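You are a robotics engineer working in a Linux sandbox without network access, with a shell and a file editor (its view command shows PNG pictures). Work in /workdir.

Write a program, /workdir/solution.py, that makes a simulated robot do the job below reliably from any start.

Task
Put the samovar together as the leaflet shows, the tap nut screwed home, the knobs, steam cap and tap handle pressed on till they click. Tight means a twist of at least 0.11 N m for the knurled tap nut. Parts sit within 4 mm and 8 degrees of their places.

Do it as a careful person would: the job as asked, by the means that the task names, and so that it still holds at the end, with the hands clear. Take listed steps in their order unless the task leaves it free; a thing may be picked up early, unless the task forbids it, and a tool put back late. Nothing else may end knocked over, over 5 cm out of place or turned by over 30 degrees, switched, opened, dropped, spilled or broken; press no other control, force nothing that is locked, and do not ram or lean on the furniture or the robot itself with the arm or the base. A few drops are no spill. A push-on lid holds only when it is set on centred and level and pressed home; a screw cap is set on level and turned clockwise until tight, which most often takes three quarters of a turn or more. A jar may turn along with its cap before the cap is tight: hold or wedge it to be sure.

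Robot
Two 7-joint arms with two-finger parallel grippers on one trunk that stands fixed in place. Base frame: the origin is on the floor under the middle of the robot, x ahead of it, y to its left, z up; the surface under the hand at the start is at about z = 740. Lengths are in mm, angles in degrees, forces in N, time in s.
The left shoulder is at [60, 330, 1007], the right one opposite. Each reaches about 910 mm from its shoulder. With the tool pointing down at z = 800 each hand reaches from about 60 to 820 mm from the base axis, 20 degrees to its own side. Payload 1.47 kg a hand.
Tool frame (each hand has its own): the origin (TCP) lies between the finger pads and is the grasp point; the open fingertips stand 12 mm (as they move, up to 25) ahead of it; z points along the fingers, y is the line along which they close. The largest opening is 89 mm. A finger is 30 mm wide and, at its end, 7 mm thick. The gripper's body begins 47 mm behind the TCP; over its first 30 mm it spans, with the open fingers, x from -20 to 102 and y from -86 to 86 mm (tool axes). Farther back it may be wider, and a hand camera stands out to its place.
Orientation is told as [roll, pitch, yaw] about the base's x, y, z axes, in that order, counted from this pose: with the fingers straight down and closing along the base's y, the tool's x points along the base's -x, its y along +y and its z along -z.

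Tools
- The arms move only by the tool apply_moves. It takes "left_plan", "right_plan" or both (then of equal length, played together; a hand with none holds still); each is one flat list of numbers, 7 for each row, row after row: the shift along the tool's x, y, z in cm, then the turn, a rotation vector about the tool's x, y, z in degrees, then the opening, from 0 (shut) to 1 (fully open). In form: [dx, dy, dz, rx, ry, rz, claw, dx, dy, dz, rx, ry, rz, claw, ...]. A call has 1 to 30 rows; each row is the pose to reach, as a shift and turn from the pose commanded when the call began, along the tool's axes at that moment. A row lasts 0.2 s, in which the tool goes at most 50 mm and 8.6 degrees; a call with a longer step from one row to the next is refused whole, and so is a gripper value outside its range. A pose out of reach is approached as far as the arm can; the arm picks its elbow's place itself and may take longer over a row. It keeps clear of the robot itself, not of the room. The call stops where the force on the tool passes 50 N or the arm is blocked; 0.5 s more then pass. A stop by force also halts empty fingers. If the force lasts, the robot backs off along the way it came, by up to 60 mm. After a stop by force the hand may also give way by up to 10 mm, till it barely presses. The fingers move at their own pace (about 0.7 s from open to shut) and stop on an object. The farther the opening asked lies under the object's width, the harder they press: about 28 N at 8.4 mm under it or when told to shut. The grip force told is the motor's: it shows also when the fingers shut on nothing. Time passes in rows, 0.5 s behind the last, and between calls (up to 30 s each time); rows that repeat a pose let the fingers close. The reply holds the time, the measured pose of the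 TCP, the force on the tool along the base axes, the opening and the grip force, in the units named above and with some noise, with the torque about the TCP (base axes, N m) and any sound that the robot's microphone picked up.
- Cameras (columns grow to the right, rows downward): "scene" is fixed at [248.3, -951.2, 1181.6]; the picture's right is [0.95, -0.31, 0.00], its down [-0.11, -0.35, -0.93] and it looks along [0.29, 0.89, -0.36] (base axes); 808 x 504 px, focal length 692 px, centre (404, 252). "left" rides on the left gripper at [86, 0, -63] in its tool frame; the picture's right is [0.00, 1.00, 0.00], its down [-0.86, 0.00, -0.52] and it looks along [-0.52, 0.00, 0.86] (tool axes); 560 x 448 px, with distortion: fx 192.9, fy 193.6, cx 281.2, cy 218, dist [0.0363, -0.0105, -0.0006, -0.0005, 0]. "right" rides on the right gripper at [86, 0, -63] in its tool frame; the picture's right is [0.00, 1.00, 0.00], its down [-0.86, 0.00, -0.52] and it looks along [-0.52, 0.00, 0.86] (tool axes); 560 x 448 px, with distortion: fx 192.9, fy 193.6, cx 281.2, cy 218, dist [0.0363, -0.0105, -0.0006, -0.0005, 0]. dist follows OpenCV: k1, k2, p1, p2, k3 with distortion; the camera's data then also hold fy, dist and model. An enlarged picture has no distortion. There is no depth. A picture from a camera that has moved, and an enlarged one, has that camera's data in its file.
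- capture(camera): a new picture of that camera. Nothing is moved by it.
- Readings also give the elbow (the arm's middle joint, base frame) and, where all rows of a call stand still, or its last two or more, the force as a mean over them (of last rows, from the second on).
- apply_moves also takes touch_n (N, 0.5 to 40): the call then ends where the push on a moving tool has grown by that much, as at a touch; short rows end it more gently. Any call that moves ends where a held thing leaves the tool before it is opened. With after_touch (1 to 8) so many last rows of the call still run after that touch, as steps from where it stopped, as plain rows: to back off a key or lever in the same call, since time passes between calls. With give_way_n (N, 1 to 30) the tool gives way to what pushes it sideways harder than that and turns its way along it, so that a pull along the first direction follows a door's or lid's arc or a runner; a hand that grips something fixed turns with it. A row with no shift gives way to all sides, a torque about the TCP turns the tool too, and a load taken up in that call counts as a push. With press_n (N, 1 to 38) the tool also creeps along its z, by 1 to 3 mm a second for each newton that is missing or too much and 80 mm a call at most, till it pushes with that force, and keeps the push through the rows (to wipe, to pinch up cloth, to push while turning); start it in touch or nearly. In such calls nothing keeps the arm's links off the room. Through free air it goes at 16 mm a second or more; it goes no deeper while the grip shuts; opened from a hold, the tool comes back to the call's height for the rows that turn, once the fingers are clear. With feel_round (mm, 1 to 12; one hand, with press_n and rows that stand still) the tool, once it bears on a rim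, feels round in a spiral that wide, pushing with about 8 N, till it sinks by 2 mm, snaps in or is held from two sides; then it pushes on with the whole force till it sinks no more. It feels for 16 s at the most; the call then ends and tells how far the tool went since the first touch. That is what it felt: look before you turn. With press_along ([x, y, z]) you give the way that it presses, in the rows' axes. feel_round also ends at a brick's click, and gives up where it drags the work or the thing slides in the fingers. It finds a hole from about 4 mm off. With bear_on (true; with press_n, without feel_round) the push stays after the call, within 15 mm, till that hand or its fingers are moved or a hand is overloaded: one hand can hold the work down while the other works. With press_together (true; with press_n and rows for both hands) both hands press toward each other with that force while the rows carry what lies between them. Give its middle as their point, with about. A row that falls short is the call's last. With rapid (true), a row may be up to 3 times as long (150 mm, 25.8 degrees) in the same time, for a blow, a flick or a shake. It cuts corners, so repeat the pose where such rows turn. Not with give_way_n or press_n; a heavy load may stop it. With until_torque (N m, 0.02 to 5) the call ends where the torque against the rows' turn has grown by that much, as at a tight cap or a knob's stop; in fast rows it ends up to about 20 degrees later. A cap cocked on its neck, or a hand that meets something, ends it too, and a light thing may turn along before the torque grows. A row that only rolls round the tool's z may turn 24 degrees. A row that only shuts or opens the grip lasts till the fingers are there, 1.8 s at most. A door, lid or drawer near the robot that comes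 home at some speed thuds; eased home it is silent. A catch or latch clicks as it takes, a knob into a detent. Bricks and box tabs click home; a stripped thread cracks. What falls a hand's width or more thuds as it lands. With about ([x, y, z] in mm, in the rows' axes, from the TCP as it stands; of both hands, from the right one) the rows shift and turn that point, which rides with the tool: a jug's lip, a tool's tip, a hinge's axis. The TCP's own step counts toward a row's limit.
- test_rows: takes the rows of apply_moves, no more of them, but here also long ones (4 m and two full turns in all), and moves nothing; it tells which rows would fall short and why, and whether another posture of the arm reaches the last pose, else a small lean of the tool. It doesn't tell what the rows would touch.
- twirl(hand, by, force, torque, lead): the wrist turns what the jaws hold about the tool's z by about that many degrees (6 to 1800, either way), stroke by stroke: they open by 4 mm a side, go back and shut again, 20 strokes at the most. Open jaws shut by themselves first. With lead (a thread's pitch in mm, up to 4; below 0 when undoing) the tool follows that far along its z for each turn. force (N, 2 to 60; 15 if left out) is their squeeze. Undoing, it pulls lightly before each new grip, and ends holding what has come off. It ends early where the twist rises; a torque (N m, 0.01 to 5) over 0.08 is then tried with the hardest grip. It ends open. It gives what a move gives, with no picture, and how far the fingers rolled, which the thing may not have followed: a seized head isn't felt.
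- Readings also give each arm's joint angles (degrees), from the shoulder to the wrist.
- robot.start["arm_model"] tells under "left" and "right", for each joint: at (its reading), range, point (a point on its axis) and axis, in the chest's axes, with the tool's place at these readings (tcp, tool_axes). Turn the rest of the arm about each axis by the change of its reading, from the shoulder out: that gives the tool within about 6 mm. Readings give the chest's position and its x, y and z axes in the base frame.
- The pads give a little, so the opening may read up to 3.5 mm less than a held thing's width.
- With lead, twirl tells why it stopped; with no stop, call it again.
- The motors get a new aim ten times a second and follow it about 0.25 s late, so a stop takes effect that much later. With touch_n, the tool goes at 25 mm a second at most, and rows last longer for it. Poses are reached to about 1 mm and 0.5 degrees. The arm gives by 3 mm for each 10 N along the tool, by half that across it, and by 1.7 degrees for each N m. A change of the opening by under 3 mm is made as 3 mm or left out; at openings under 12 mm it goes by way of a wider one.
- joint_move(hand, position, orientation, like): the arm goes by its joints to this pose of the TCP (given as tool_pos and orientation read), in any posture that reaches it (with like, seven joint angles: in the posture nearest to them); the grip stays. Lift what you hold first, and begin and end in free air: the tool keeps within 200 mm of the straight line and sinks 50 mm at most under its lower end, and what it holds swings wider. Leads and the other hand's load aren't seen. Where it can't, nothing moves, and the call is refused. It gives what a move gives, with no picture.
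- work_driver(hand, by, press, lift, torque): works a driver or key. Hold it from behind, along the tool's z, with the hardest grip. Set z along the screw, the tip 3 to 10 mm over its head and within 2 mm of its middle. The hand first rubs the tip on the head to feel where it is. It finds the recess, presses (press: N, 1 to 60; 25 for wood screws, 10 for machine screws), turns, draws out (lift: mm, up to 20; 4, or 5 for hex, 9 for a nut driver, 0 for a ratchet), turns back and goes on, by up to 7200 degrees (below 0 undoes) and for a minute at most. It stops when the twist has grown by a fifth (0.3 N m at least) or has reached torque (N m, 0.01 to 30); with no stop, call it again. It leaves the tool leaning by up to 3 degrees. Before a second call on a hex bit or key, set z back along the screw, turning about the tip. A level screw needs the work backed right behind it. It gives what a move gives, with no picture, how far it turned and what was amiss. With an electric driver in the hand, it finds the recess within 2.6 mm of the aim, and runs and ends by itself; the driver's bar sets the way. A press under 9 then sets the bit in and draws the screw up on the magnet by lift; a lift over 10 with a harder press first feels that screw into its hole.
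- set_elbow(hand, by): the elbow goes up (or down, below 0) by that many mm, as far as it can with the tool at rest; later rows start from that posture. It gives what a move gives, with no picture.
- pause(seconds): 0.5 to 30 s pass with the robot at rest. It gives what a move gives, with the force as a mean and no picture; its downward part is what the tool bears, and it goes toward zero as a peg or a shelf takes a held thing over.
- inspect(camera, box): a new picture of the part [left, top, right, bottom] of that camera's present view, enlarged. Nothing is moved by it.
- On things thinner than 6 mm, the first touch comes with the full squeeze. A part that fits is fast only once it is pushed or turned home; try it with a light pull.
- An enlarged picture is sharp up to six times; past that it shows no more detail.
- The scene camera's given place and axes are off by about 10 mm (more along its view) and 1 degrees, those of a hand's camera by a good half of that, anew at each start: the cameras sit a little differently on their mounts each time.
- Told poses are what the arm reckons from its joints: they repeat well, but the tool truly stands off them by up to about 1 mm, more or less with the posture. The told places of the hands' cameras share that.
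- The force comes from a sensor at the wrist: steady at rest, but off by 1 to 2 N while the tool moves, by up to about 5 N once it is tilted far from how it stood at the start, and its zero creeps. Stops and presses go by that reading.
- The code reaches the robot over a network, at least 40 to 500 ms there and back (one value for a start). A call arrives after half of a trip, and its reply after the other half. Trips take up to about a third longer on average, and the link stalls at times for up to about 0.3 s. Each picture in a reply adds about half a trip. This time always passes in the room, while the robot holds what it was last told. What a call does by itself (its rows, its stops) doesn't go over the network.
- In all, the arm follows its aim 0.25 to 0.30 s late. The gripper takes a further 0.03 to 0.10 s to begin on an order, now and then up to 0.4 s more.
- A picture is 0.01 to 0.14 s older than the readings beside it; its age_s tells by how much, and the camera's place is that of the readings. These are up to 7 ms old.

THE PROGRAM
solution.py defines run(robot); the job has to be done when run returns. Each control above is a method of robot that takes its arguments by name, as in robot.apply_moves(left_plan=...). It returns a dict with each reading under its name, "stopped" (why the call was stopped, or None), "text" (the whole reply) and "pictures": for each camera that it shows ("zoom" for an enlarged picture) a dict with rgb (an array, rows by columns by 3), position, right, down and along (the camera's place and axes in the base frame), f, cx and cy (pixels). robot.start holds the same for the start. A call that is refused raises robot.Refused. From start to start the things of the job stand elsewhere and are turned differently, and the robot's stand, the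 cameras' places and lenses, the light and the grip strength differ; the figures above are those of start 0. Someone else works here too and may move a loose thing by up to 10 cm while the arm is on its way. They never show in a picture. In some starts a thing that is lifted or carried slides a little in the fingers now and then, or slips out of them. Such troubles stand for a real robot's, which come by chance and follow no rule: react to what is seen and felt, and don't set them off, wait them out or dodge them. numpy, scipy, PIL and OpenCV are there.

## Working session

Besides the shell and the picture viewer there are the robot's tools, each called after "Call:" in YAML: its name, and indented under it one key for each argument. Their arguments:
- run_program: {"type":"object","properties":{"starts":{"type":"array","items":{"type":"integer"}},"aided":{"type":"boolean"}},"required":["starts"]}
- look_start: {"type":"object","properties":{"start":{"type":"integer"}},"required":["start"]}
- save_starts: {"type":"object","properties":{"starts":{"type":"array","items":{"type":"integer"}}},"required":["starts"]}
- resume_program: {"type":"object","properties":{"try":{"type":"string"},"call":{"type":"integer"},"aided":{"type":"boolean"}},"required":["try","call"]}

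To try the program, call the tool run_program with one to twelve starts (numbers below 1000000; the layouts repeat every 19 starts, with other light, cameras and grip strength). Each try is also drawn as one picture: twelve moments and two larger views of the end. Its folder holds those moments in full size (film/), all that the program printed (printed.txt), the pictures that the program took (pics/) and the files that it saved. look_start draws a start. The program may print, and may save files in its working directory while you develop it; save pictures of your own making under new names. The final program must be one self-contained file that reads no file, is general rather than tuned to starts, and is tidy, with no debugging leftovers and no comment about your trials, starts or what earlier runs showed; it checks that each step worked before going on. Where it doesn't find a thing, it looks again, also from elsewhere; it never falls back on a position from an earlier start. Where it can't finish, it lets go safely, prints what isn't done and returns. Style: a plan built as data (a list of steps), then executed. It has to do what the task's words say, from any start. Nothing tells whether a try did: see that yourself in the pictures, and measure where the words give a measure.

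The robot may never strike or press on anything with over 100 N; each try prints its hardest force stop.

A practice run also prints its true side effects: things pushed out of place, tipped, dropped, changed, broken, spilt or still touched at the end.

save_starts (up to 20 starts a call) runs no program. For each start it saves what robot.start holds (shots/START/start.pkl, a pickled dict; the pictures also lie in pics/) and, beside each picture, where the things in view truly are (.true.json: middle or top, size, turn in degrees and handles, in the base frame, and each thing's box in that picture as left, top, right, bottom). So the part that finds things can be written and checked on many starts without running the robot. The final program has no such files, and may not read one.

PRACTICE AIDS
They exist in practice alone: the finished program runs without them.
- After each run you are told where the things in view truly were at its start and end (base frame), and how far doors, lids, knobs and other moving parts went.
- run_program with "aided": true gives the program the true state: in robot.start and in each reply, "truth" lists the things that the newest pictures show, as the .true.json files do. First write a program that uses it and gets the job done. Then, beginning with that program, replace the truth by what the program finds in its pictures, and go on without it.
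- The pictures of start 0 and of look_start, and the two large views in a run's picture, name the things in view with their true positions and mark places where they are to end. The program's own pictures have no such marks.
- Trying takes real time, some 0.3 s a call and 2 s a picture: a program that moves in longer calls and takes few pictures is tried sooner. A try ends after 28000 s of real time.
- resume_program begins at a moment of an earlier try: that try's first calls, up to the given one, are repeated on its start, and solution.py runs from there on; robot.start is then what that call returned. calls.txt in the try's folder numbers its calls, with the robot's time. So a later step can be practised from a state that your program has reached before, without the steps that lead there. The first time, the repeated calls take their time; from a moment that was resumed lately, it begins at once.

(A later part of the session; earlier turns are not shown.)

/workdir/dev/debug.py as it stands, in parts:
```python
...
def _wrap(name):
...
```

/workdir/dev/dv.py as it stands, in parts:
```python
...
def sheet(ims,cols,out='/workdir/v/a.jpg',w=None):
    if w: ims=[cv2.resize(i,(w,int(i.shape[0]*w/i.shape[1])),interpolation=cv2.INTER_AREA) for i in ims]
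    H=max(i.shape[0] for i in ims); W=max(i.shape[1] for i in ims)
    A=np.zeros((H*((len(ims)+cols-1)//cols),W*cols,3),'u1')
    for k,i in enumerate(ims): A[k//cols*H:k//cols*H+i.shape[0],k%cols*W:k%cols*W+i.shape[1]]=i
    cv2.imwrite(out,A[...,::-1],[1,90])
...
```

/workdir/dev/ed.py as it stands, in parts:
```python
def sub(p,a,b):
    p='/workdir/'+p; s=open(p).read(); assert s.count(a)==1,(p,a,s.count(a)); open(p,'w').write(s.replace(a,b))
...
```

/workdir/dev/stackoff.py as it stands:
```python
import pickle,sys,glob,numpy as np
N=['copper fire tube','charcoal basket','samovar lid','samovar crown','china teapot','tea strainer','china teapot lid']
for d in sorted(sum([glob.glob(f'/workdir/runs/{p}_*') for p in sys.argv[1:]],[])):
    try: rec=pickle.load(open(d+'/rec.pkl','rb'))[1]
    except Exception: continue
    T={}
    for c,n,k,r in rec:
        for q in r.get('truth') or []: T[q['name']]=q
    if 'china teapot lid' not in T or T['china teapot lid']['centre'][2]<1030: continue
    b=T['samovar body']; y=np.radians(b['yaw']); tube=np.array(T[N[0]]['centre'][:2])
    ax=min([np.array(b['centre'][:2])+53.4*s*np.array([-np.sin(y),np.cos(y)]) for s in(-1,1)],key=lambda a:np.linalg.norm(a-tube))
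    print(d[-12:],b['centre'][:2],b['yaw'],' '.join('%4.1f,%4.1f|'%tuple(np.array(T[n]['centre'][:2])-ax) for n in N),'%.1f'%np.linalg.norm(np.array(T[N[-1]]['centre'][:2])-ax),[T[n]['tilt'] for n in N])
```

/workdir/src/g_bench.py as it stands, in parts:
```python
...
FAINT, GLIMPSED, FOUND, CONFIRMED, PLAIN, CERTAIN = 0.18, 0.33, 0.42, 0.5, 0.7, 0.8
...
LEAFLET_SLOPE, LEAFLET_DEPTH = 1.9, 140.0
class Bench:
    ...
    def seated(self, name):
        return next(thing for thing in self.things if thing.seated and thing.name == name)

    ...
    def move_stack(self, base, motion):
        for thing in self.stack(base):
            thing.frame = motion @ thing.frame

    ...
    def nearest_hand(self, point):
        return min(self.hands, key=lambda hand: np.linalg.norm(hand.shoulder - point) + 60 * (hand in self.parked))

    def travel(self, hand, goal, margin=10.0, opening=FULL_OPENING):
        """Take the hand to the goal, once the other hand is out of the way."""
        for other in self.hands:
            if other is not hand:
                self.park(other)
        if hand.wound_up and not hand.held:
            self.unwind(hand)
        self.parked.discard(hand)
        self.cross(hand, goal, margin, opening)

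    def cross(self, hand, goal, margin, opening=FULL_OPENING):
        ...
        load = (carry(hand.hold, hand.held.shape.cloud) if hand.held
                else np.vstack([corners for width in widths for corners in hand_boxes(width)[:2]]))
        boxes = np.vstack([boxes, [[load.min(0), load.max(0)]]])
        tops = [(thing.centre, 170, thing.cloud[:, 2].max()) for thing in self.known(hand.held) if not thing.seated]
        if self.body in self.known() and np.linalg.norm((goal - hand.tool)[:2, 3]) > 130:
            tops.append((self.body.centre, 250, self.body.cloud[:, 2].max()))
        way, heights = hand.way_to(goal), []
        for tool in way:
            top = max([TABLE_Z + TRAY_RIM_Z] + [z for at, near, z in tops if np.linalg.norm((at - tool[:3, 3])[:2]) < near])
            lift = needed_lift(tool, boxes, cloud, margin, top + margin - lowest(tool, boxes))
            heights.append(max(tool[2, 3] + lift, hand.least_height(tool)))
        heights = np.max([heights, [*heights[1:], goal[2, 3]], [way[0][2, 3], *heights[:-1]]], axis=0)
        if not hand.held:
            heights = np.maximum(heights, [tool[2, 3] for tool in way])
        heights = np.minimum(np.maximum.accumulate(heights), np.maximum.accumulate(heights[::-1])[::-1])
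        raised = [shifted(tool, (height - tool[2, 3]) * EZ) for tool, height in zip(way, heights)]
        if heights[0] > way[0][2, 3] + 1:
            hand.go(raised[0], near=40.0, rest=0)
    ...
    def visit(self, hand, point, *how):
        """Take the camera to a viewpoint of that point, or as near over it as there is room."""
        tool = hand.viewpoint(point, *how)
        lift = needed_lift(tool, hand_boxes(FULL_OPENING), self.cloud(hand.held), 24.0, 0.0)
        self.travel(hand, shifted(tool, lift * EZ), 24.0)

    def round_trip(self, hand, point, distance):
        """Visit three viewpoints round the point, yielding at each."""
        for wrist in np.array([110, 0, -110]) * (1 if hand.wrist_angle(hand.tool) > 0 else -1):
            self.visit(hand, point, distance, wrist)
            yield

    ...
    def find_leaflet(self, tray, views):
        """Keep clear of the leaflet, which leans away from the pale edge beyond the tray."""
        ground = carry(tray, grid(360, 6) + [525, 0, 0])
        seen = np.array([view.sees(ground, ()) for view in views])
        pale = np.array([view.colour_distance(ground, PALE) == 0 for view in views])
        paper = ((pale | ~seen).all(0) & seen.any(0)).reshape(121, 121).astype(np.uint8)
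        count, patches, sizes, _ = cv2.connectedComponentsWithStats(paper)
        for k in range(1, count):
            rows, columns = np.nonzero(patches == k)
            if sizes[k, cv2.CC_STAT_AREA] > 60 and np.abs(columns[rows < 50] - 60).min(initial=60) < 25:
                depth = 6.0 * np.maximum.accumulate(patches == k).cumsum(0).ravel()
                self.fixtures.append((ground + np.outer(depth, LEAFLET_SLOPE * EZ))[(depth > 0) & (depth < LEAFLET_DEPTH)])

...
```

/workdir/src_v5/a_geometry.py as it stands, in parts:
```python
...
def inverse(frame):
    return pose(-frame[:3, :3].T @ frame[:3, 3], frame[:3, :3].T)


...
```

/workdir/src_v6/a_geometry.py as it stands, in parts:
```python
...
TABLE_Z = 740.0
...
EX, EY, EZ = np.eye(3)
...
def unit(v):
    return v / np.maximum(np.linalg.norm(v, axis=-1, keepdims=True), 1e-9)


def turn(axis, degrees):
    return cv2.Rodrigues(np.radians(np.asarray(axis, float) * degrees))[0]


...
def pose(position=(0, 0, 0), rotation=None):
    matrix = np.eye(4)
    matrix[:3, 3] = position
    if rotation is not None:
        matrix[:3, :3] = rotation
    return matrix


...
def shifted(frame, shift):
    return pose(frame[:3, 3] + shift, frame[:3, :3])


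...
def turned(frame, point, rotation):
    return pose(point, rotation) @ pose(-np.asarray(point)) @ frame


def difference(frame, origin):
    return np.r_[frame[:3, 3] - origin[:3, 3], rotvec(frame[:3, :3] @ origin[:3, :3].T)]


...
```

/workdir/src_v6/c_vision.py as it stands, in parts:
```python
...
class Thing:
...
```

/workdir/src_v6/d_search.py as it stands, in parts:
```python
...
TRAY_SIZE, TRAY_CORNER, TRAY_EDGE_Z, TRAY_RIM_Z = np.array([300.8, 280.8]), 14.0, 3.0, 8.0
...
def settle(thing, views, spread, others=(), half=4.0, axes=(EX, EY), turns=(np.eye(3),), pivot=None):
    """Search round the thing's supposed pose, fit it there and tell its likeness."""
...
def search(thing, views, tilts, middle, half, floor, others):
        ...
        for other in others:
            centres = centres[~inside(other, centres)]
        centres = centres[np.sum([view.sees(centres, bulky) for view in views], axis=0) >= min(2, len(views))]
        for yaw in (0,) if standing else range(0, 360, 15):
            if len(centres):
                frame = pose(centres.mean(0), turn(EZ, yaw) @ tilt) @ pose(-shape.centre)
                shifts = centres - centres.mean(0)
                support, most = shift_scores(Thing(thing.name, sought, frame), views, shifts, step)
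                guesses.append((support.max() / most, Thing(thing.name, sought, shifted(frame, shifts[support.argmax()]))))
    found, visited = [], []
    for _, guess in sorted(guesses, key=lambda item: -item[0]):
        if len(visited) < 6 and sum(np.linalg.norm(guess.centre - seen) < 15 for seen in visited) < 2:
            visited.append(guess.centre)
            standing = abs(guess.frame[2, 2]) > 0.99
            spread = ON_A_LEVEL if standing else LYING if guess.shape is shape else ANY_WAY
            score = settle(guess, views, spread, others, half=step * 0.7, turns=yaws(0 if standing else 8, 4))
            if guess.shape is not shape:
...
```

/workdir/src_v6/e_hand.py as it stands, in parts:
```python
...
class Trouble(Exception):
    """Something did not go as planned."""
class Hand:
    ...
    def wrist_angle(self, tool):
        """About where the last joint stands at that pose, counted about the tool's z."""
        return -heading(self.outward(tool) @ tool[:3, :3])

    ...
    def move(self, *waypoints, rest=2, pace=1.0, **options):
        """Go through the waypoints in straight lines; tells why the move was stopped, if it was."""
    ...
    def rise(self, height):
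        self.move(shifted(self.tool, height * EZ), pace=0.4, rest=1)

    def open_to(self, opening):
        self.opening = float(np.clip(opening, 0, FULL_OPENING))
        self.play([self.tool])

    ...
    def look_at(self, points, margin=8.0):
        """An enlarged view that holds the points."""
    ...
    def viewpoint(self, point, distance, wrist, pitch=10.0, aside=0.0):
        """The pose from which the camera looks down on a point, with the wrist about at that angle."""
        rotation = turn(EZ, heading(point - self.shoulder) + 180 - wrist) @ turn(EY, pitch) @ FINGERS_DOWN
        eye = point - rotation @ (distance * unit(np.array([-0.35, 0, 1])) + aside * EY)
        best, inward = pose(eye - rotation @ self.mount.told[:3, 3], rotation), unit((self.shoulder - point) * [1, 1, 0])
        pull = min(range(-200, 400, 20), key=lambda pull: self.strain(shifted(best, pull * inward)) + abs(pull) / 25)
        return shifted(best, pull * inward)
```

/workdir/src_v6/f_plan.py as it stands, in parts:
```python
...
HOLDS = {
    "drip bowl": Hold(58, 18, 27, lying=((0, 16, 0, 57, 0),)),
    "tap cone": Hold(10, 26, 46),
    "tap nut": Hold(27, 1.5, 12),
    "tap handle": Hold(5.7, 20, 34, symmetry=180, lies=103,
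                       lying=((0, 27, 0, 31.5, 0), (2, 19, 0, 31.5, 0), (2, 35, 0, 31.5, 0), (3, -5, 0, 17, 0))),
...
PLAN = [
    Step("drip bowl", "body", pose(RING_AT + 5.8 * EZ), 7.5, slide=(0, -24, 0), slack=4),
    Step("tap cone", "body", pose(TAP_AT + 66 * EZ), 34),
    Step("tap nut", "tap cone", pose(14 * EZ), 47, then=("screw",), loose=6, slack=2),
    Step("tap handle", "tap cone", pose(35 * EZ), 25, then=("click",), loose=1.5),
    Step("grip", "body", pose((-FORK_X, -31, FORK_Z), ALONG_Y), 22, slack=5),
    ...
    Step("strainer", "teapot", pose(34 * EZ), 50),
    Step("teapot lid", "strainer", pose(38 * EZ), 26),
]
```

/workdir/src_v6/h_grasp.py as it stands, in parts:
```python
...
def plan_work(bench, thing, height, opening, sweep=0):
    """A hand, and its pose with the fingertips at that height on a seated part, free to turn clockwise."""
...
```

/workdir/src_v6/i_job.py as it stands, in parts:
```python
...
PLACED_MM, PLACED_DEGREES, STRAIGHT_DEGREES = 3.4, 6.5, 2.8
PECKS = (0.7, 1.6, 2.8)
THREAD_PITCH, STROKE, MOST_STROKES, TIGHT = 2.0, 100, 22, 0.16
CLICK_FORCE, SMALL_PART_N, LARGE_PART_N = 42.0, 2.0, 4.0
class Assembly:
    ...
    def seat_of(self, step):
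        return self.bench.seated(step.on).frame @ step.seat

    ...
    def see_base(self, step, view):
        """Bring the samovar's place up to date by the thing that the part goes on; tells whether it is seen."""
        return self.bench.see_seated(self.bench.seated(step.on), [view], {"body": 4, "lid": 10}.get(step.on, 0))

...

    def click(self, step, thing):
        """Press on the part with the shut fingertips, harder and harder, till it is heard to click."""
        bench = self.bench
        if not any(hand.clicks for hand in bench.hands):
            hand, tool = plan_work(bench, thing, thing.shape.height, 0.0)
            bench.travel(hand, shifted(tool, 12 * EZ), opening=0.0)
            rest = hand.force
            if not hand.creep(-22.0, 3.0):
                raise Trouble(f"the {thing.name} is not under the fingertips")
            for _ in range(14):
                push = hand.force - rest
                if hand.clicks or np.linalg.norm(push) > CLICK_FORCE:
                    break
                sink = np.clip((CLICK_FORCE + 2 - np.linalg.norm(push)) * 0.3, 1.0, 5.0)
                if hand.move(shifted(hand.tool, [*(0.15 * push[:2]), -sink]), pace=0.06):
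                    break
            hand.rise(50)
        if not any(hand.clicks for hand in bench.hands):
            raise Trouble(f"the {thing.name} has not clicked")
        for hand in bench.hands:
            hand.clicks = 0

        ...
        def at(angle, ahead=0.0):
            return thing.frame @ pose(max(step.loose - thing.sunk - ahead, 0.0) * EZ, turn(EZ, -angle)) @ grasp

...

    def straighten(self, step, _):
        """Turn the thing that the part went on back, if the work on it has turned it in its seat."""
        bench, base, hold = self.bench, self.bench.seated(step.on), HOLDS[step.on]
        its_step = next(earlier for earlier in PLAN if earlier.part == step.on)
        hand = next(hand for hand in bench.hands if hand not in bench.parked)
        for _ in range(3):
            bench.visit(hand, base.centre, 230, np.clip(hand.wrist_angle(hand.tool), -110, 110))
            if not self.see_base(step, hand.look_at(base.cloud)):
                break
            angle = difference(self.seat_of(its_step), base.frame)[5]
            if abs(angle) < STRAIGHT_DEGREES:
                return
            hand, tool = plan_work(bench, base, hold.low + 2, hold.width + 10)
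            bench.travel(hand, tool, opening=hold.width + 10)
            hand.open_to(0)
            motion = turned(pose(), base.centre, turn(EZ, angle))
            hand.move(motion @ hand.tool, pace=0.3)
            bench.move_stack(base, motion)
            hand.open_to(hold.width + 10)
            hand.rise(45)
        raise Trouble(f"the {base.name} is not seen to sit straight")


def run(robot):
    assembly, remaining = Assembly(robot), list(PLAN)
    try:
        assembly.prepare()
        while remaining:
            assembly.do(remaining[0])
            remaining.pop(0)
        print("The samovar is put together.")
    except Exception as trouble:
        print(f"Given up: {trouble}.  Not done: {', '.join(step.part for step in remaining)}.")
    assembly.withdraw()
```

```bash
cd /workdir; cat dev/ed.py; python3 - <<'E'
import sys; sys.path.insert(0,'dev')
from ed import *
p='src/i_job.py'
s=open(p).read()
a=s.index('    def straighten(self, step, _):'); z=s.index('def run(robot):')
new='''    # -------- within the play of the seats

    def adjust(self, thing, motion):
        """Take hold of a seated thing, and move it a little with all that sits on it."""
        bench, hold = self.bench, HOLDS[thing.name]
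        hand, tool = plan_work(bench, thing, hold.low + 2, hold.width + 10)
        bench.travel(hand, tool, opening=hold.width + 10)
        hand.open_to(0)
        hand.move(motion @ hand.tool, pace=0.3)
        bench.move_stack(thing, motion)
        hand.open_to(hold.width + 10)
        hand.rise(55)

    def straighten(self, step, _):
        """Turn the thing that the part went on back, if the work on it has turned it in its seat."""
        bench, base = self.bench, self.bench.seated(step.on)
        its_step = next(earlier for earlier in PLAN if earlier.part == step.on)
        for _ in range(3):
            hand = bench.working_hand()
            bench.visit(hand, base.centre, 230, np.clip(hand.wrist_angle(hand.tool), -110, 110))
            if not self.see_base(step, hand.look_at(base.cloud)):
                break
            angle = difference(self.seat_of(its_step), base.frame)[5]
            if abs(angle) < STRAIGHT_DEGREES:
                return
            self.adjust(base, turned(pose(), base.centre, turn(EZ, angle)))
        raise Trouble(f"the {base.name} is not seen to sit straight")

    def centre(self, _, top):
        """Shift the teapot, if the play of all the seats adds up to put it or the top off the body's axis."""
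        bench, pot = self.bench, self.bench.seated("teapot")
        for allowed in CENTRED_MM:
            hand = bench.nearest_hand(pot.centre)
            views = [hand.look_at(np.vstack([bench.body.cloud, top.cloud]))
                     for _ in bench.round_trip(hand, pot.centre, 220)]
            seen = [thing.at(thing.frame) for thing in (bench.body, pot, top)]
            if min(settle(thing, views, [2, 2, 0.3, 0.01, 0.01, 1], seen + [bench.seated("lid")])
                   for thing in seen) < GLIMPSED:
                break
            offsets = np.array([(thing.frame - seen[0].frame)[:3, 3] for thing in seen[1:]]) * [1, 1, 0]
            if np.linalg.norm(offsets, axis=1).max() < allowed:
                return
            bench.move_stack(pot, seen[1].frame @ inverse(pot.frame))
            self.adjust(pot, pose(-offsets.mean(0)))
        raise Trouble(f"the {pot.name} is not seen to sit in the middle")


'''
s=s[:a]+new+s[z:]
s=s.replace('PECKS = (0.7, 1.6, 2.8)\n','CENTRED_MM = (2.5, 2.9, PLACED_MM, PLACED_MM)\nPECKS = (0.7, 1.6, 2.8)\n')
s=s.replace('    def click(self, step, thing):','    def click(self, _, thing):')
open(p,'w').write(s)
sub('src/f_plan.py','''pose(38 * EZ), 26),''','''pose(38 * EZ), 26, then=("centre",)),''')
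sub('src/g_bench.py','''    def travel(self, hand''','''    def working_hand(self):
        return min(self.hands, key=lambda hand: hand in self.parked)

    def travel(self, hand''')
sub('src/g_bench.py','''            top = max([TABLE_Z + TRAY_RIM_Z] + [z for at, near, z in tops if np.linalg.norm((at - tool[:3, 3])[:2]) < near])''','''            top = max([TABLE_Z + TRAY_RIM_Z]
                      + [z for at, near, z in tops if np.linalg.norm((at - tool[:3, 3])[:2]) < near])''')
sub('src/g_bench.py','''                self.fixtures.append((ground + np.outer(depth, LEAFLET_SLOPE * EZ))[(depth > 0) & (depth < LEAFLET_DEPTH)])''','''                sheet = ground + np.outer(depth, LEAFLET_SLOPE * EZ)
                self.fixtures.append(sheet[(depth > 0) & (depth < LEAFLET_DEPTH)])''')
sub('src/d_search.py','''                guesses.append((support.max() / most, Thing(thing.name, sought, shifted(frame, shifts[support.argmax()]))))''','''                guess = Thing(thing.name, sought, shifted(frame, shifts[support.argmax()]))
                guesses.append((support.max() / most, guess))''')
sub('src/e_hand.py','''        best, inward = pose(eye - rotation @ self.mount.told[:3, 3], rotation), unit((self.shoulder - point) * [1, 1, 0])''','''        best = pose(eye - rotation @ self.mount.told[:3, 3], rotation)
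        inward = unit((self.shoulder - point) * [1, 1, 0])''')
E
cat > dev/centretest.py <<'E'

CENTRED_MM = (0.0, 1.8, PLACED_MM, PLACED_MM)
_wrap('centre')
E
python3 build.py dev/centretest.py; grep -E "see check teapot lid|see check teapot |see check strainer" runs/020_start{96,99,105}/log.txt | cut -c1-230
```

```text
def sub(p,a,b):
    p='/workdir/'+p; s=open(p).read(); assert s.count(a)==1,(p,a,s.count(a)); open(p,'w').write(s.replace(a,b))
def span(p,a,z,b):
    "replace from a up to (not including) z; z=None: to the end"
    p='/workdir/'+p; s=open(p).read(); assert s.count(a)==1,(p,a,s.count(a)); i=s.index(a); j=len(s) if z is None else s.index(z,i+1); open(p,'w').write(s[:i]+b+s[j:])
runs/020_start96/log.txt:[676 1380s r2578]   see check teapot 0.57 moved [ 0.92  0.77  0.3   0.57 -0.2   0.54] at [434.27 -36.12 952.29] lean 0.6 err (array([-0.85,  0.52,  0.29]), 0, -98.0)
runs/020_start96/log.txt:[692 1411s r2620]   see check strainer 0.88 moved [-0.26  0.09  0.19  0.14  0.2  -0.01] at [433.27 -36.14 986.19] lean 0.2 err (array([-0.65, -0.19,  0.69]), 0, -54.0)
runs/020_start96/log.txt:[705 1434s r2652]   see check teapot lid 0.93 moved [-0.24  0.04  0.05  0.    0.74  0.01] at [ 433.1   -36.34 1024.04] lean 0.7 err (array([-0.7 , -0.34,  0.04]), 0, 131.0)
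runs/020_start99/log.txt:[494 1090s r2137]   see check teapot 0.66 moved [ 0.48 -1.37 -0.   -0.36  0.1  -0.44] at [448.88 -99.65 951.99] lean 0.4 err (array([ 0.95, -0.43, -0.01]), 0, -91.0)
runs/020_start99/log.txt:[510 1123s r2177]   see check strainer 0.89 moved [-0.24  0.76  0.13 -0.02  0.03 -0.  ] at [446.89 -98.34 986.12] lean 0.0 err (array([-1.1 ,  0.66,  0.62]), 0, 4.0)
runs/020_start99/log.txt:[523 1147s r2209]   see check teapot lid 0.92 moved [-0.68  1.12  0.2   0.46  0.26  0.  ] at [ 446.14  -97.25 1024.19] lean 0.5 err (array([-0.79,  0.63,  0.19]), 0, -47.0)
runs/020_start105/log.txt:[460 853s r1719]   see check teapot 0.64 moved [ 0.96 -0.21  0.06 -0.13  0.19  0.24] at [627.98  51.43 952.06] lean 0.2 err (array([0.1 , 0.51, 0.06]), 0, -90.0)
runs/020_start105/log.txt:[477 882s r1758]   see check strainer 0.83 moved [-0.81 -0.18  0.04  0.06 -0.03 -0.  ] at [625.81  50.7  986.04] lean 0.1 err (array([-1.21, -1.33,  0.54]), 0, -60.0)
runs/020_start105/log.txt:[492 906s r1791]   see check teapot lid 0.98 moved [-0.51 -0.93  0.26 -0.17  0.53  0.  ] at [ 625.34   49.82 1024.26] lean 0.6 err (array([-1.52, -1.14,  0.26]), 0, -58.0)
```

Call:
run_program:
  starts: [147,153,158,152,160,163,146,150]
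  aided: true

```text
start 147: the program ran to its end; ended at 1539 s after 708 calls; force stops 0; side effects: none; picture: runs/026_start147/film.png
truly, at the start (base frame, mm): samovar body middle [665.0, 65.0, 815.0], turned -91.0 degrees; copper drip bowl middle [642.0, -230.0, 757.0], turned -90.0 degrees; tap cone middle [574.0, -235.0, 767.0], turned 107.0 degrees; wooden handle grip middle [439.0, -358.0, 749.0], turned 10.0 degrees; wooden handle grip middle [515.0, -235.0, 754.0], turned -90.0 degrees; copper fire tube middle [694.0, 258.0, 814.0], turned -95.0 degrees; charcoal basket middle [738.0, -183.0, 782.0], turned 163.0 degrees; samovar lid middle [555.0, 428.0, 759.0], turned 174.0 degrees; samovar crown middle [584.0, 263.0, 765.0], turned -84.0 degrees; china teapot middle [692.0, 431.0, 779.0], turned 82.0 degrees; tea strainer middle [705.0, -270.0, 766.0], turned -90.0 degrees; china teapot lid middle [691.0, -389.0, 759.0], turned 22.0 degrees; knurled tap nut middle [570.0, -280.0, 750.0], turned 170.0 degrees; tap handle middle [651.0, -322.0, 751.0], turned -101.0 degrees; black lid knob middle [484.0, -322.0, 755.0], turned 94.0 degrees; black lid knob middle [616.0, -331.0, 755.0], turned -165.0 degrees
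truly, at the end (base frame, mm): samovar body middle [666.0, 64.0, 815.0], turned -91.0 degrees; copper drip bowl middle [577.0, 66.0, 759.0], turned -52.0 degrees; tap cone middle [601.0, 65.0, 829.0], turned 95.0 degrees; wooden handle grip middle [719.0, -41.0, 870.0], turned 89.0 degrees; wooden handle grip middle [722.0, 167.0, 870.0], turned -90.0 degrees; copper fire tube middle [719.0, 63.0, 862.0], turned -111.0 degrees; charcoal basket middle [719.0, 63.0, 908.0], turned -176.0 degrees; samovar lid middle [719.0, 64.0, 899.0], turned -90.0 degrees; samovar crown middle [719.0, 63.0, 941.0], turned -103.0 degrees; china teapot middle [719.0, 62.0, 987.0], turned -91.0 degrees; tea strainer middle [720.0, 62.0, 1008.0], turned -64.0 degrees; china teapot lid middle [720.0, 62.0, 1039.0], turned 62.0 degrees; knurled tap nut middle [602.0, 65.0, 826.0], turned -176.0 degrees; tap handle middle [601.0, 65.0, 863.0], turned -91.0 degrees; black lid knob middle [719.0, 12.0, 908.0], turned 129.0 degrees; black lid knob middle [720.0, 116.0, 908.0], turned -177.0 degrees
Trouble: the knob is no longer where it was
The samovar is put together.

start 153: the program ran to its end; ended at 951 s after 502 calls; force stops 0; side effects: none; picture: runs/026_start153/film.png
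truly, at the start (base frame, mm): samovar body middle [380.0, -29.0, 815.0], turned -98.0 degrees; copper drip bowl middle [442.0, -280.0, 757.0], turned -90.0 degrees; tap cone middle [346.0, -335.0, 767.0], turned -47.0 degrees; wooden handle grip middle [245.0, -462.0, 749.0], turned 171.0 degrees; wooden handle grip middle [425.0, -350.0, 753.0], turned 85.0 degrees; copper fire tube middle [529.0, 204.0, 814.0], turned -87.0 degrees; charcoal basket middle [487.0, -213.0, 782.0], turned 88.0 degrees; samovar lid middle [365.0, 336.0, 759.0], turned -87.0 degrees; samovar crown middle [401.0, 203.0, 765.0], turned 137.0 degrees; china teapot middle [512.0, 333.0, 779.0], turned -87.0 degrees; tea strainer middle [505.0, -320.0, 766.0], turned -90.0 degrees; china teapot lid middle [516.0, -392.0, 759.0], turned 79.0 degrees; knurled tap nut middle [338.0, -407.0, 750.0], turned -149.0 degrees; tap handle middle [410.0, -423.0, 751.0], turned -11.0 degrees; black lid knob middle [250.0, -278.0, 751.0], turned -16.0 degrees; black lid knob middle [306.0, -329.0, 755.0], turned -53.0 degrees
truly, at the end (base frame, mm): samovar body middle [380.0, -28.0, 815.0], turned -98.0 degrees; copper drip bowl middle [291.0, -16.0, 759.0], turned -38.0 degrees; tap cone middle [316.0, -19.0, 829.0], turned 5.0 degrees; wooden handle grip middle [420.0, -139.0, 870.0], turned -98.0 degrees; wooden handle grip middle [450.0, 67.0, 870.0], turned 82.0 degrees; copper fire tube middle [433.0, -36.0, 862.0], turned -123.0 degrees; charcoal basket middle [433.0, -35.0, 908.0], turned 118.0 degrees; samovar lid middle [433.0, -35.0, 899.0], turned -98.0 degrees; samovar crown middle [433.0, -35.0, 941.0], turned 114.0 degrees; china teapot middle [432.0, -35.0, 987.0], turned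 -98.0 degrees; tea strainer middle [433.0, -35.0, 1008.0], turned -53.0 degrees; china teapot lid middle [433.0, -35.0, 1039.0], turned 130.0 degrees; knurled tap nut middle [316.0, -19.0, 826.0], turned -90.0 degrees; tap handle middle [316.0, -19.0, 863.0], turned 82.0 degrees; black lid knob middle [426.0, -86.0, 908.0], turned -73.0 degrees; copper steam cap middle [384.0, -27.0, 904.0], turned -16.0 degrees
The samovar is put together.

start 158: the program ran to its end; ended at 1698 s after 738 calls; force stops 0; side effects: none; picture: runs/026_start158/film.png
truly, at the start (base frame, mm): samovar body middle [398.0, -53.0, 815.0], turned -82.0 degrees; copper drip bowl middle [443.0, -334.0, 757.0], turned -93.0 degrees; tap cone middle [430.0, -496.0, 767.0], turned -161.0 degrees; wooden handle grip middle [319.0, -276.0, 754.0], turned -93.0 degrees; wooden handle grip middle [316.0, -350.0, 753.0], turned 76.0 degrees; copper fire tube middle [424.0, 160.0, 814.0], turned -1.0 degrees; charcoal basket middle [534.0, -300.0, 782.0], turned 51.0 degrees; samovar lid middle [334.0, 288.0, 759.0], turned -89.0 degrees; samovar crown middle [312.0, 142.0, 765.0], turned -156.0 degrees; china teapot middle [504.0, 241.0, 779.0], turned 0.0 degrees; tea strainer middle [503.0, -377.0, 766.0], turned -93.0 degrees; china teapot lid middle [517.0, -495.0, 759.0], turned -9.0 degrees; knurled tap nut middle [503.0, -436.0, 750.0], turned 178.0 degrees; tap handle middle [398.0, -448.0, 751.0], turned 20.0 degrees; black lid knob middle [267.0, -479.0, 755.0], turned 125.0 degrees; black lid knob middle [387.0, -359.0, 755.0], turned -174.0 degrees
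truly, at the end (base frame, mm): samovar body middle [469.0, -23.0, 815.0], turned -81.0 degrees; copper drip bowl middle [381.0, -35.0, 759.0], turned 78.0 degrees; tap cone middle [405.0, -33.0, 829.0], turned -101.0 degrees; wooden handle grip middle [509.0, 89.0, 870.0], turned -81.0 degrees; wooden handle grip middle [540.0, -117.0, 870.0], turned 99.0 degrees; copper fire tube middle [523.0, -15.0, 862.0], turned -19.0 degrees; charcoal basket middle [523.0, -16.0, 908.0], turned 149.0 degrees; samovar lid middle [523.0, -15.0, 899.0], turned -81.0 degrees; samovar crown middle [523.0, -15.0, 941.0], turned -178.0 degrees; china teapot middle [522.0, -15.0, 987.0], turned -81.0 degrees; tea strainer middle [523.0, -15.0, 1008.0], turned -56.0 degrees; china teapot lid middle [523.0, -15.0, 1039.0], turned 49.0 degrees; knurled tap nut middle [405.0, -32.0, 826.0], turned -115.0 degrees; tap handle middle [405.0, -33.0, 863.0], turned 96.0 degrees; black lid knob middle [532.0, -66.0, 908.0], turned 147.0 degrees; black lid knob middle [515.0, 36.0, 908.0], turned -129.0 degrees
Trouble: the place of the drip bowl is not to be seen
Trouble: the basket does not go into its place
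Trouble: the strainer is no longer where it was
The samovar is put together.

start 152: the program ran to its end; ended at 1034 s after 526 calls; force stops 0; side effects: none; picture: runs/026_start152/film.png
truly, at the start (base frame, mm): samovar body middle [562.0, 38.0, 815.0], turned 178.0 degrees; copper drip bowl middle [542.0, -230.0, 757.0], turned -90.0 degrees; tap cone middle [509.0, -292.0, 767.0], turned 15.0 degrees; wooden handle grip middle [401.0, -180.0, 755.0], turned -120.0 degrees; wooden handle grip middle [415.0, -235.0, 754.0], turned -90.0 degrees; copper fire tube middle [557.0, 254.0, 814.0], turned -29.0 degrees; charcoal basket middle [635.0, -355.0, 782.0], turned 36.0 degrees; samovar lid middle [447.0, 395.0, 759.0], turned -91.0 degrees; samovar crown middle [406.0, 245.0, 765.0], turned -117.0 degrees; china teapot middle [623.0, 400.0, 779.0], turned 7.0 degrees; tea strainer middle [629.0, -274.0, 766.0], turned -177.0 degrees; china teapot lid middle [395.0, -329.0, 759.0], turned 94.0 degrees; knurled tap nut middle [477.0, -230.0, 750.0], turned -115.0 degrees; tap handle middle [483.0, -336.0, 751.0], turned 119.0 degrees; black lid knob middle [336.0, -327.0, 751.0], turned 75.0 degrees; black lid knob middle [427.0, -397.0, 755.0], turned 29.0 degrees
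truly, at the end (base frame, mm): samovar body middle [562.0, 38.0, 815.0], turned 178.0 degrees; copper drip bowl middle [565.0, 127.0, 759.0], turned -62.0 degrees; tap cone middle [564.0, 102.0, 829.0], turned 46.0 degrees; wooden handle grip middle [664.0, -21.0, 870.0], turned 178.0 degrees; wooden handle grip middle [456.0, -12.0, 870.0], turned -1.0 degrees; copper fire tube middle [561.0, -15.0, 862.0], turned -52.0 degrees; charcoal basket middle [561.0, -15.0, 908.0], turned 72.0 degrees; samovar lid middle [561.0, -16.0, 899.0], turned 179.0 degrees; samovar crown middle [561.0, -16.0, 941.0], turned -147.0 degrees; china teapot middle [560.0, -15.0, 987.0], turned 178.0 degrees; tea strainer middle [560.0, -16.0, 1008.0], turned -146.0 degrees; china teapot lid middle [560.0, -17.0, 1039.0], turned 122.0 degrees; knurled tap nut middle [564.0, 103.0, 826.0], turned -80.0 degrees; tap handle middle [564.0, 102.0, 863.0], turned 177.0 degrees; black lid knob middle [613.0, -16.0, 908.0], turned 94.0 degrees; black lid knob middle [509.0, -15.0, 908.0], turned 102.0 degrees
The samovar is put together.

start 160: the program ran to its end; ended at 1055 s after 535 calls; force stops 0; side effects: none; picture: runs/026_start160/film.png
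truly, at the start (base frame, mm): samovar body middle [523.0, -5.0, 815.0], turned 93.0 degrees; copper drip bowl middle [592.0, -280.0, 757.0], turned -90.0 degrees; tap cone middle [542.0, -454.0, 767.0], turned 75.0 degrees; wooden handle grip middle [465.0, -230.0, 754.0], turned -90.0 degrees; wooden handle grip middle [464.0, -314.0, 753.0], turned 36.0 degrees; copper fire tube middle [612.0, 195.0, 814.0], turned -123.0 degrees; charcoal basket middle [655.0, -235.0, 782.0], turned -90.0 degrees; samovar lid middle [497.0, 336.0, 759.0], turned -93.0 degrees; samovar crown middle [468.0, 184.0, 765.0], turned -55.0 degrees; china teapot middle [643.0, 317.0, 779.0], turned -93.0 degrees; tea strainer middle [451.0, -403.0, 766.0], turned -74.0 degrees; china teapot lid middle [655.0, -410.0, 759.0], turned -90.0 degrees; knurled tap nut middle [580.0, -341.0, 750.0], turned -3.0 degrees; tap handle middle [583.0, -446.0, 751.0], turned -88.0 degrees; black lid knob middle [399.0, -317.0, 751.0], turned -79.0 degrees; black lid knob middle [535.0, -322.0, 755.0], turned -133.0 degrees
truly, at the end (base frame, mm): samovar body middle [523.0, -6.0, 815.0], turned 93.0 degrees; copper drip bowl middle [612.0, -2.0, 759.0], turned -103.0 degrees; tap cone middle [587.0, -3.0, 829.0], turned 124.0 degrees; wooden handle grip middle [475.0, -113.0, 870.0], turned -87.0 degrees; wooden handle grip middle [465.0, 95.0, 870.0], turned 92.0 degrees; copper fire tube middle [470.0, -9.0, 862.0], turned -147.0 degrees; charcoal basket middle [470.0, -9.0, 908.0], turned -62.0 degrees; samovar lid middle [470.0, -9.0, 899.0], turned 93.0 degrees; samovar crown middle [471.0, -9.0, 941.0], turned -66.0 degrees; china teapot middle [470.0, -9.0, 987.0], turned 92.0 degrees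; tea strainer middle [470.0, -10.0, 1008.0], turned -31.0 degrees; china teapot lid middle [470.0, -11.0, 1039.0], turned -42.0 degrees; knurled tap nut middle [587.0, -3.0, 826.0], turned 36.0 degrees; tap handle middle [587.0, -3.0, 863.0], turned -89.0 degrees; black lid knob middle [467.0, 43.0, 908.0], turned -70.0 degrees; black lid knob middle [472.0, -61.0, 908.0], turned -99.0 degrees
The samovar is put together.

start 163: the program ran to its end; ended at 1095 s after 533 calls; force stops 0; side effects: none; picture: runs/026_start163/film.png
truly, at the start (base frame, mm): samovar body middle [610.0, -19.0, 815.0], turned 174.0 degrees; copper drip bowl middle [592.0, -280.0, 757.0], turned -90.0 degrees; tap cone middle [471.0, -454.0, 767.0], turned 119.0 degrees; wooden handle grip middle [465.0, -230.0, 754.0], turned -90.0 degrees; wooden handle grip middle [465.0, -285.0, 754.0], turned -90.0 degrees; copper fire tube middle [610.0, 196.0, 814.0], turned -59.0 degrees; charcoal basket middle [657.0, -257.0, 782.0], turned 72.0 degrees; samovar lid middle [498.0, 340.0, 759.0], turned -90.0 degrees; samovar crown middle [449.0, 183.0, 765.0], turned 3.0 degrees; china teapot middle [665.0, 340.0, 779.0], turned -32.0 degrees; tea strainer middle [655.0, -320.0, 766.0], turned -90.0 degrees; china teapot lid middle [655.0, -410.0, 759.0], turned -90.0 degrees; knurled tap nut middle [461.0, -324.0, 750.0], turned 47.0 degrees; tap handle middle [536.0, -337.0, 751.0], turned 139.0 degrees; black lid knob middle [387.0, -328.0, 751.0], turned 141.0 degrees; black lid knob middle [579.0, -356.0, 755.0], turned 12.0 degrees
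truly, at the end (base frame, mm): samovar body middle [610.0, -19.0, 815.0], turned 174.0 degrees; copper drip bowl middle [620.0, 71.0, 759.0], turned -37.0 degrees; tap cone middle [617.0, 45.0, 829.0], turned 168.0 degrees; wooden handle grip middle [709.0, -81.0, 870.0], turned -6.0 degrees; wooden handle grip middle [502.0, -58.0, 870.0], turned -6.0 degrees; copper fire tube middle [605.0, -71.0, 862.0], turned -81.0 degrees; charcoal basket middle [605.0, -71.0, 908.0], turned 91.0 degrees; samovar lid middle [605.0, -71.0, 899.0], turned 174.0 degrees; samovar crown middle [605.0, -71.0, 941.0], turned -22.0 degrees; china teapot middle [604.0, -71.0, 987.0], turned 173.0 degrees; tea strainer middle [605.0, -71.0, 1008.0], turned -63.0 degrees; china teapot lid middle [606.0, -72.0, 1039.0], turned -64.0 degrees; knurled tap nut middle [617.0, 46.0, 826.0], turned 57.0 degrees; tap handle middle [617.0, 45.0, 863.0], turned 174.0 degrees; black lid knob middle [554.0, -65.0, 908.0], turned 149.0 degrees; black lid knob middle [657.0, -76.0, 908.0], turned 42.0 degrees
The samovar is put together.

start 146: the program ran to its end; ended at 1330 s after 692 calls; force stops 0; side effects: none; picture: runs/026_start146/film.png
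truly, at the start (base frame, mm): samovar body middle [462.0, 75.0, 815.0], turned 82.0 degrees; copper drip bowl middle [488.0, -175.0, 757.0], turned -90.0 degrees; tap cone middle [482.0, -283.0, 767.0], turned 9.0 degrees; wooden handle grip middle [321.0, -273.0, 753.0], turned -6.0 degrees; wooden handle grip middle [393.0, -282.0, 753.0], turned 5.0 degrees; copper fire tube middle [565.0, 308.0, 814.0], turned -175.0 degrees; charcoal basket middle [569.0, -141.0, 782.0], turned 146.0 degrees; samovar lid middle [399.0, 417.0, 759.0], turned -87.0 degrees; samovar crown middle [365.0, 282.0, 765.0], turned 168.0 degrees; china teapot middle [576.0, 396.0, 779.0], turned 3.0 degrees; tea strainer middle [551.0, -215.0, 766.0], turned -90.0 degrees; china teapot lid middle [552.0, -305.0, 759.0], turned -90.0 degrees; knurled tap nut middle [348.0, -342.0, 750.0], turned -123.0 degrees; tap handle middle [343.0, -200.0, 751.0], turned 40.0 degrees; black lid knob middle [320.0, -123.0, 755.0], turned 72.0 degrees; black lid knob middle [466.0, -319.0, 755.0], turned 15.0 degrees
truly, at the end (base frame, mm): samovar body middle [462.0, 75.0, 815.0], turned 82.0 degrees; copper drip bowl middle [551.0, 63.0, 759.0], turned -67.0 degrees; tap cone middle [526.0, 66.0, 829.0], turned 47.0 degrees; wooden handle grip middle [423.0, 186.0, 870.0], turned 82.0 degrees; wooden handle grip middle [395.0, -20.0, 870.0], turned 83.0 degrees; copper fire tube middle [409.0, 82.0, 862.0], turned 158.0 degrees; charcoal basket middle [409.0, 81.0, 908.0], turned 175.0 degrees; samovar lid middle [409.0, 83.0, 899.0], turned 81.0 degrees; samovar crown middle [408.0, 82.0, 941.0], turned 71.0 degrees; china teapot middle [408.0, 82.0, 987.0], turned 82.0 degrees; tea strainer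 middle [408.0, 83.0, 1008.0], turned -50.0 degrees; china teapot lid middle [408.0, 83.0, 1039.0], turned -38.0 degrees; knurled tap nut middle [526.0, 67.0, 826.0], turned -53.0 degrees; tap handle middle [526.0, 66.0, 863.0], turned 84.0 degrees; black lid knob middle [401.0, 31.0, 908.0], turned 140.0 degrees; black lid knob middle [418.0, 134.0, 908.0], turned 28.0 degrees
Trouble: the steam cap is no longer where it was
Trouble: the fingers missed the steam cap, or took more than that
Trouble: the crown slipped out of the fingers
The samovar is put together.

start 150: the program ran to its end; ended at 935 s after 486 calls; force stops 0; side effects: none; picture: runs/026_start150/film.png
truly, at the start (base frame, mm): samovar body middle [513.0, 29.0, 815.0], turned -3.0 degrees; copper drip bowl middle [492.0, -230.0, 757.0], turned -90.0 degrees; tap cone middle [345.0, -319.0, 767.0], turned 12.0 degrees; wooden handle grip middle [365.0, -180.0, 754.0], turned -90.0 degrees; wooden handle grip middle [408.0, -235.0, 753.0], turned 105.0 degrees; copper fire tube middle [509.0, 277.0, 814.0], turned -86.0 degrees; charcoal basket middle [568.0, -205.0, 782.0], turned 114.0 degrees; samovar lid middle [396.0, 409.0, 759.0], turned -84.0 degrees; samovar crown middle [362.0, 259.0, 765.0], turned -163.0 degrees; china teapot middle [544.0, 395.0, 779.0], turned -85.0 degrees; tea strainer middle [555.0, -270.0, 766.0], turned -90.0 degrees; china teapot lid middle [555.0, -360.0, 759.0], turned -90.0 degrees; knurled tap nut middle [387.0, -369.0, 750.0], turned 85.0 degrees; tap handle middle [457.0, -381.0, 751.0], turned 43.0 degrees; black lid knob middle [327.0, -357.0, 755.0], turned -146.0 degrees; black lid knob middle [465.0, -314.0, 755.0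], turned -83.0 degrees
truly, at the end (base frame, mm): samovar body middle [515.0, 29.0, 815.0], turned -3.0 degrees; copper drip bowl middle [511.0, -62.0, 759.0], turned -143.0 degrees; tap cone middle [511.0, -36.0, 829.0], turned 39.0 degrees; wooden handle grip middle [414.0, 89.0, 870.0], turned -3.0 degrees; wooden handle grip middle [621.0, 77.0, 870.0], turned 177.0 degrees; copper fire tube middle [518.0, 82.0, 862.0], turned -114.0 degrees; charcoal basket middle [517.0, 82.0, 908.0], turned 146.0 degrees; samovar lid middle [517.0, 81.0, 899.0], turned -2.0 degrees; samovar crown middle [518.0, 82.0, 941.0], turned -179.0 degrees; china teapot middle [519.0, 81.0, 987.0], turned -3.0 degrees; tea strainer middle [518.0, 80.0, 1008.0], turned -50.0 degrees; china teapot lid middle [517.0, 80.0, 1039.0], turned -49.0 degrees; knurled tap nut middle [512.0, -36.0, 826.0], turned 102.0 degrees; tap handle middle [511.0, -36.0, 863.0], turned -3.0 degrees; black lid knob middle [569.0, 79.0, 908.0], turned 7.0 degrees; black lid knob middle [465.0, 83.0, 908.0], turned -34.0 degrees
The samovar is put together.
```

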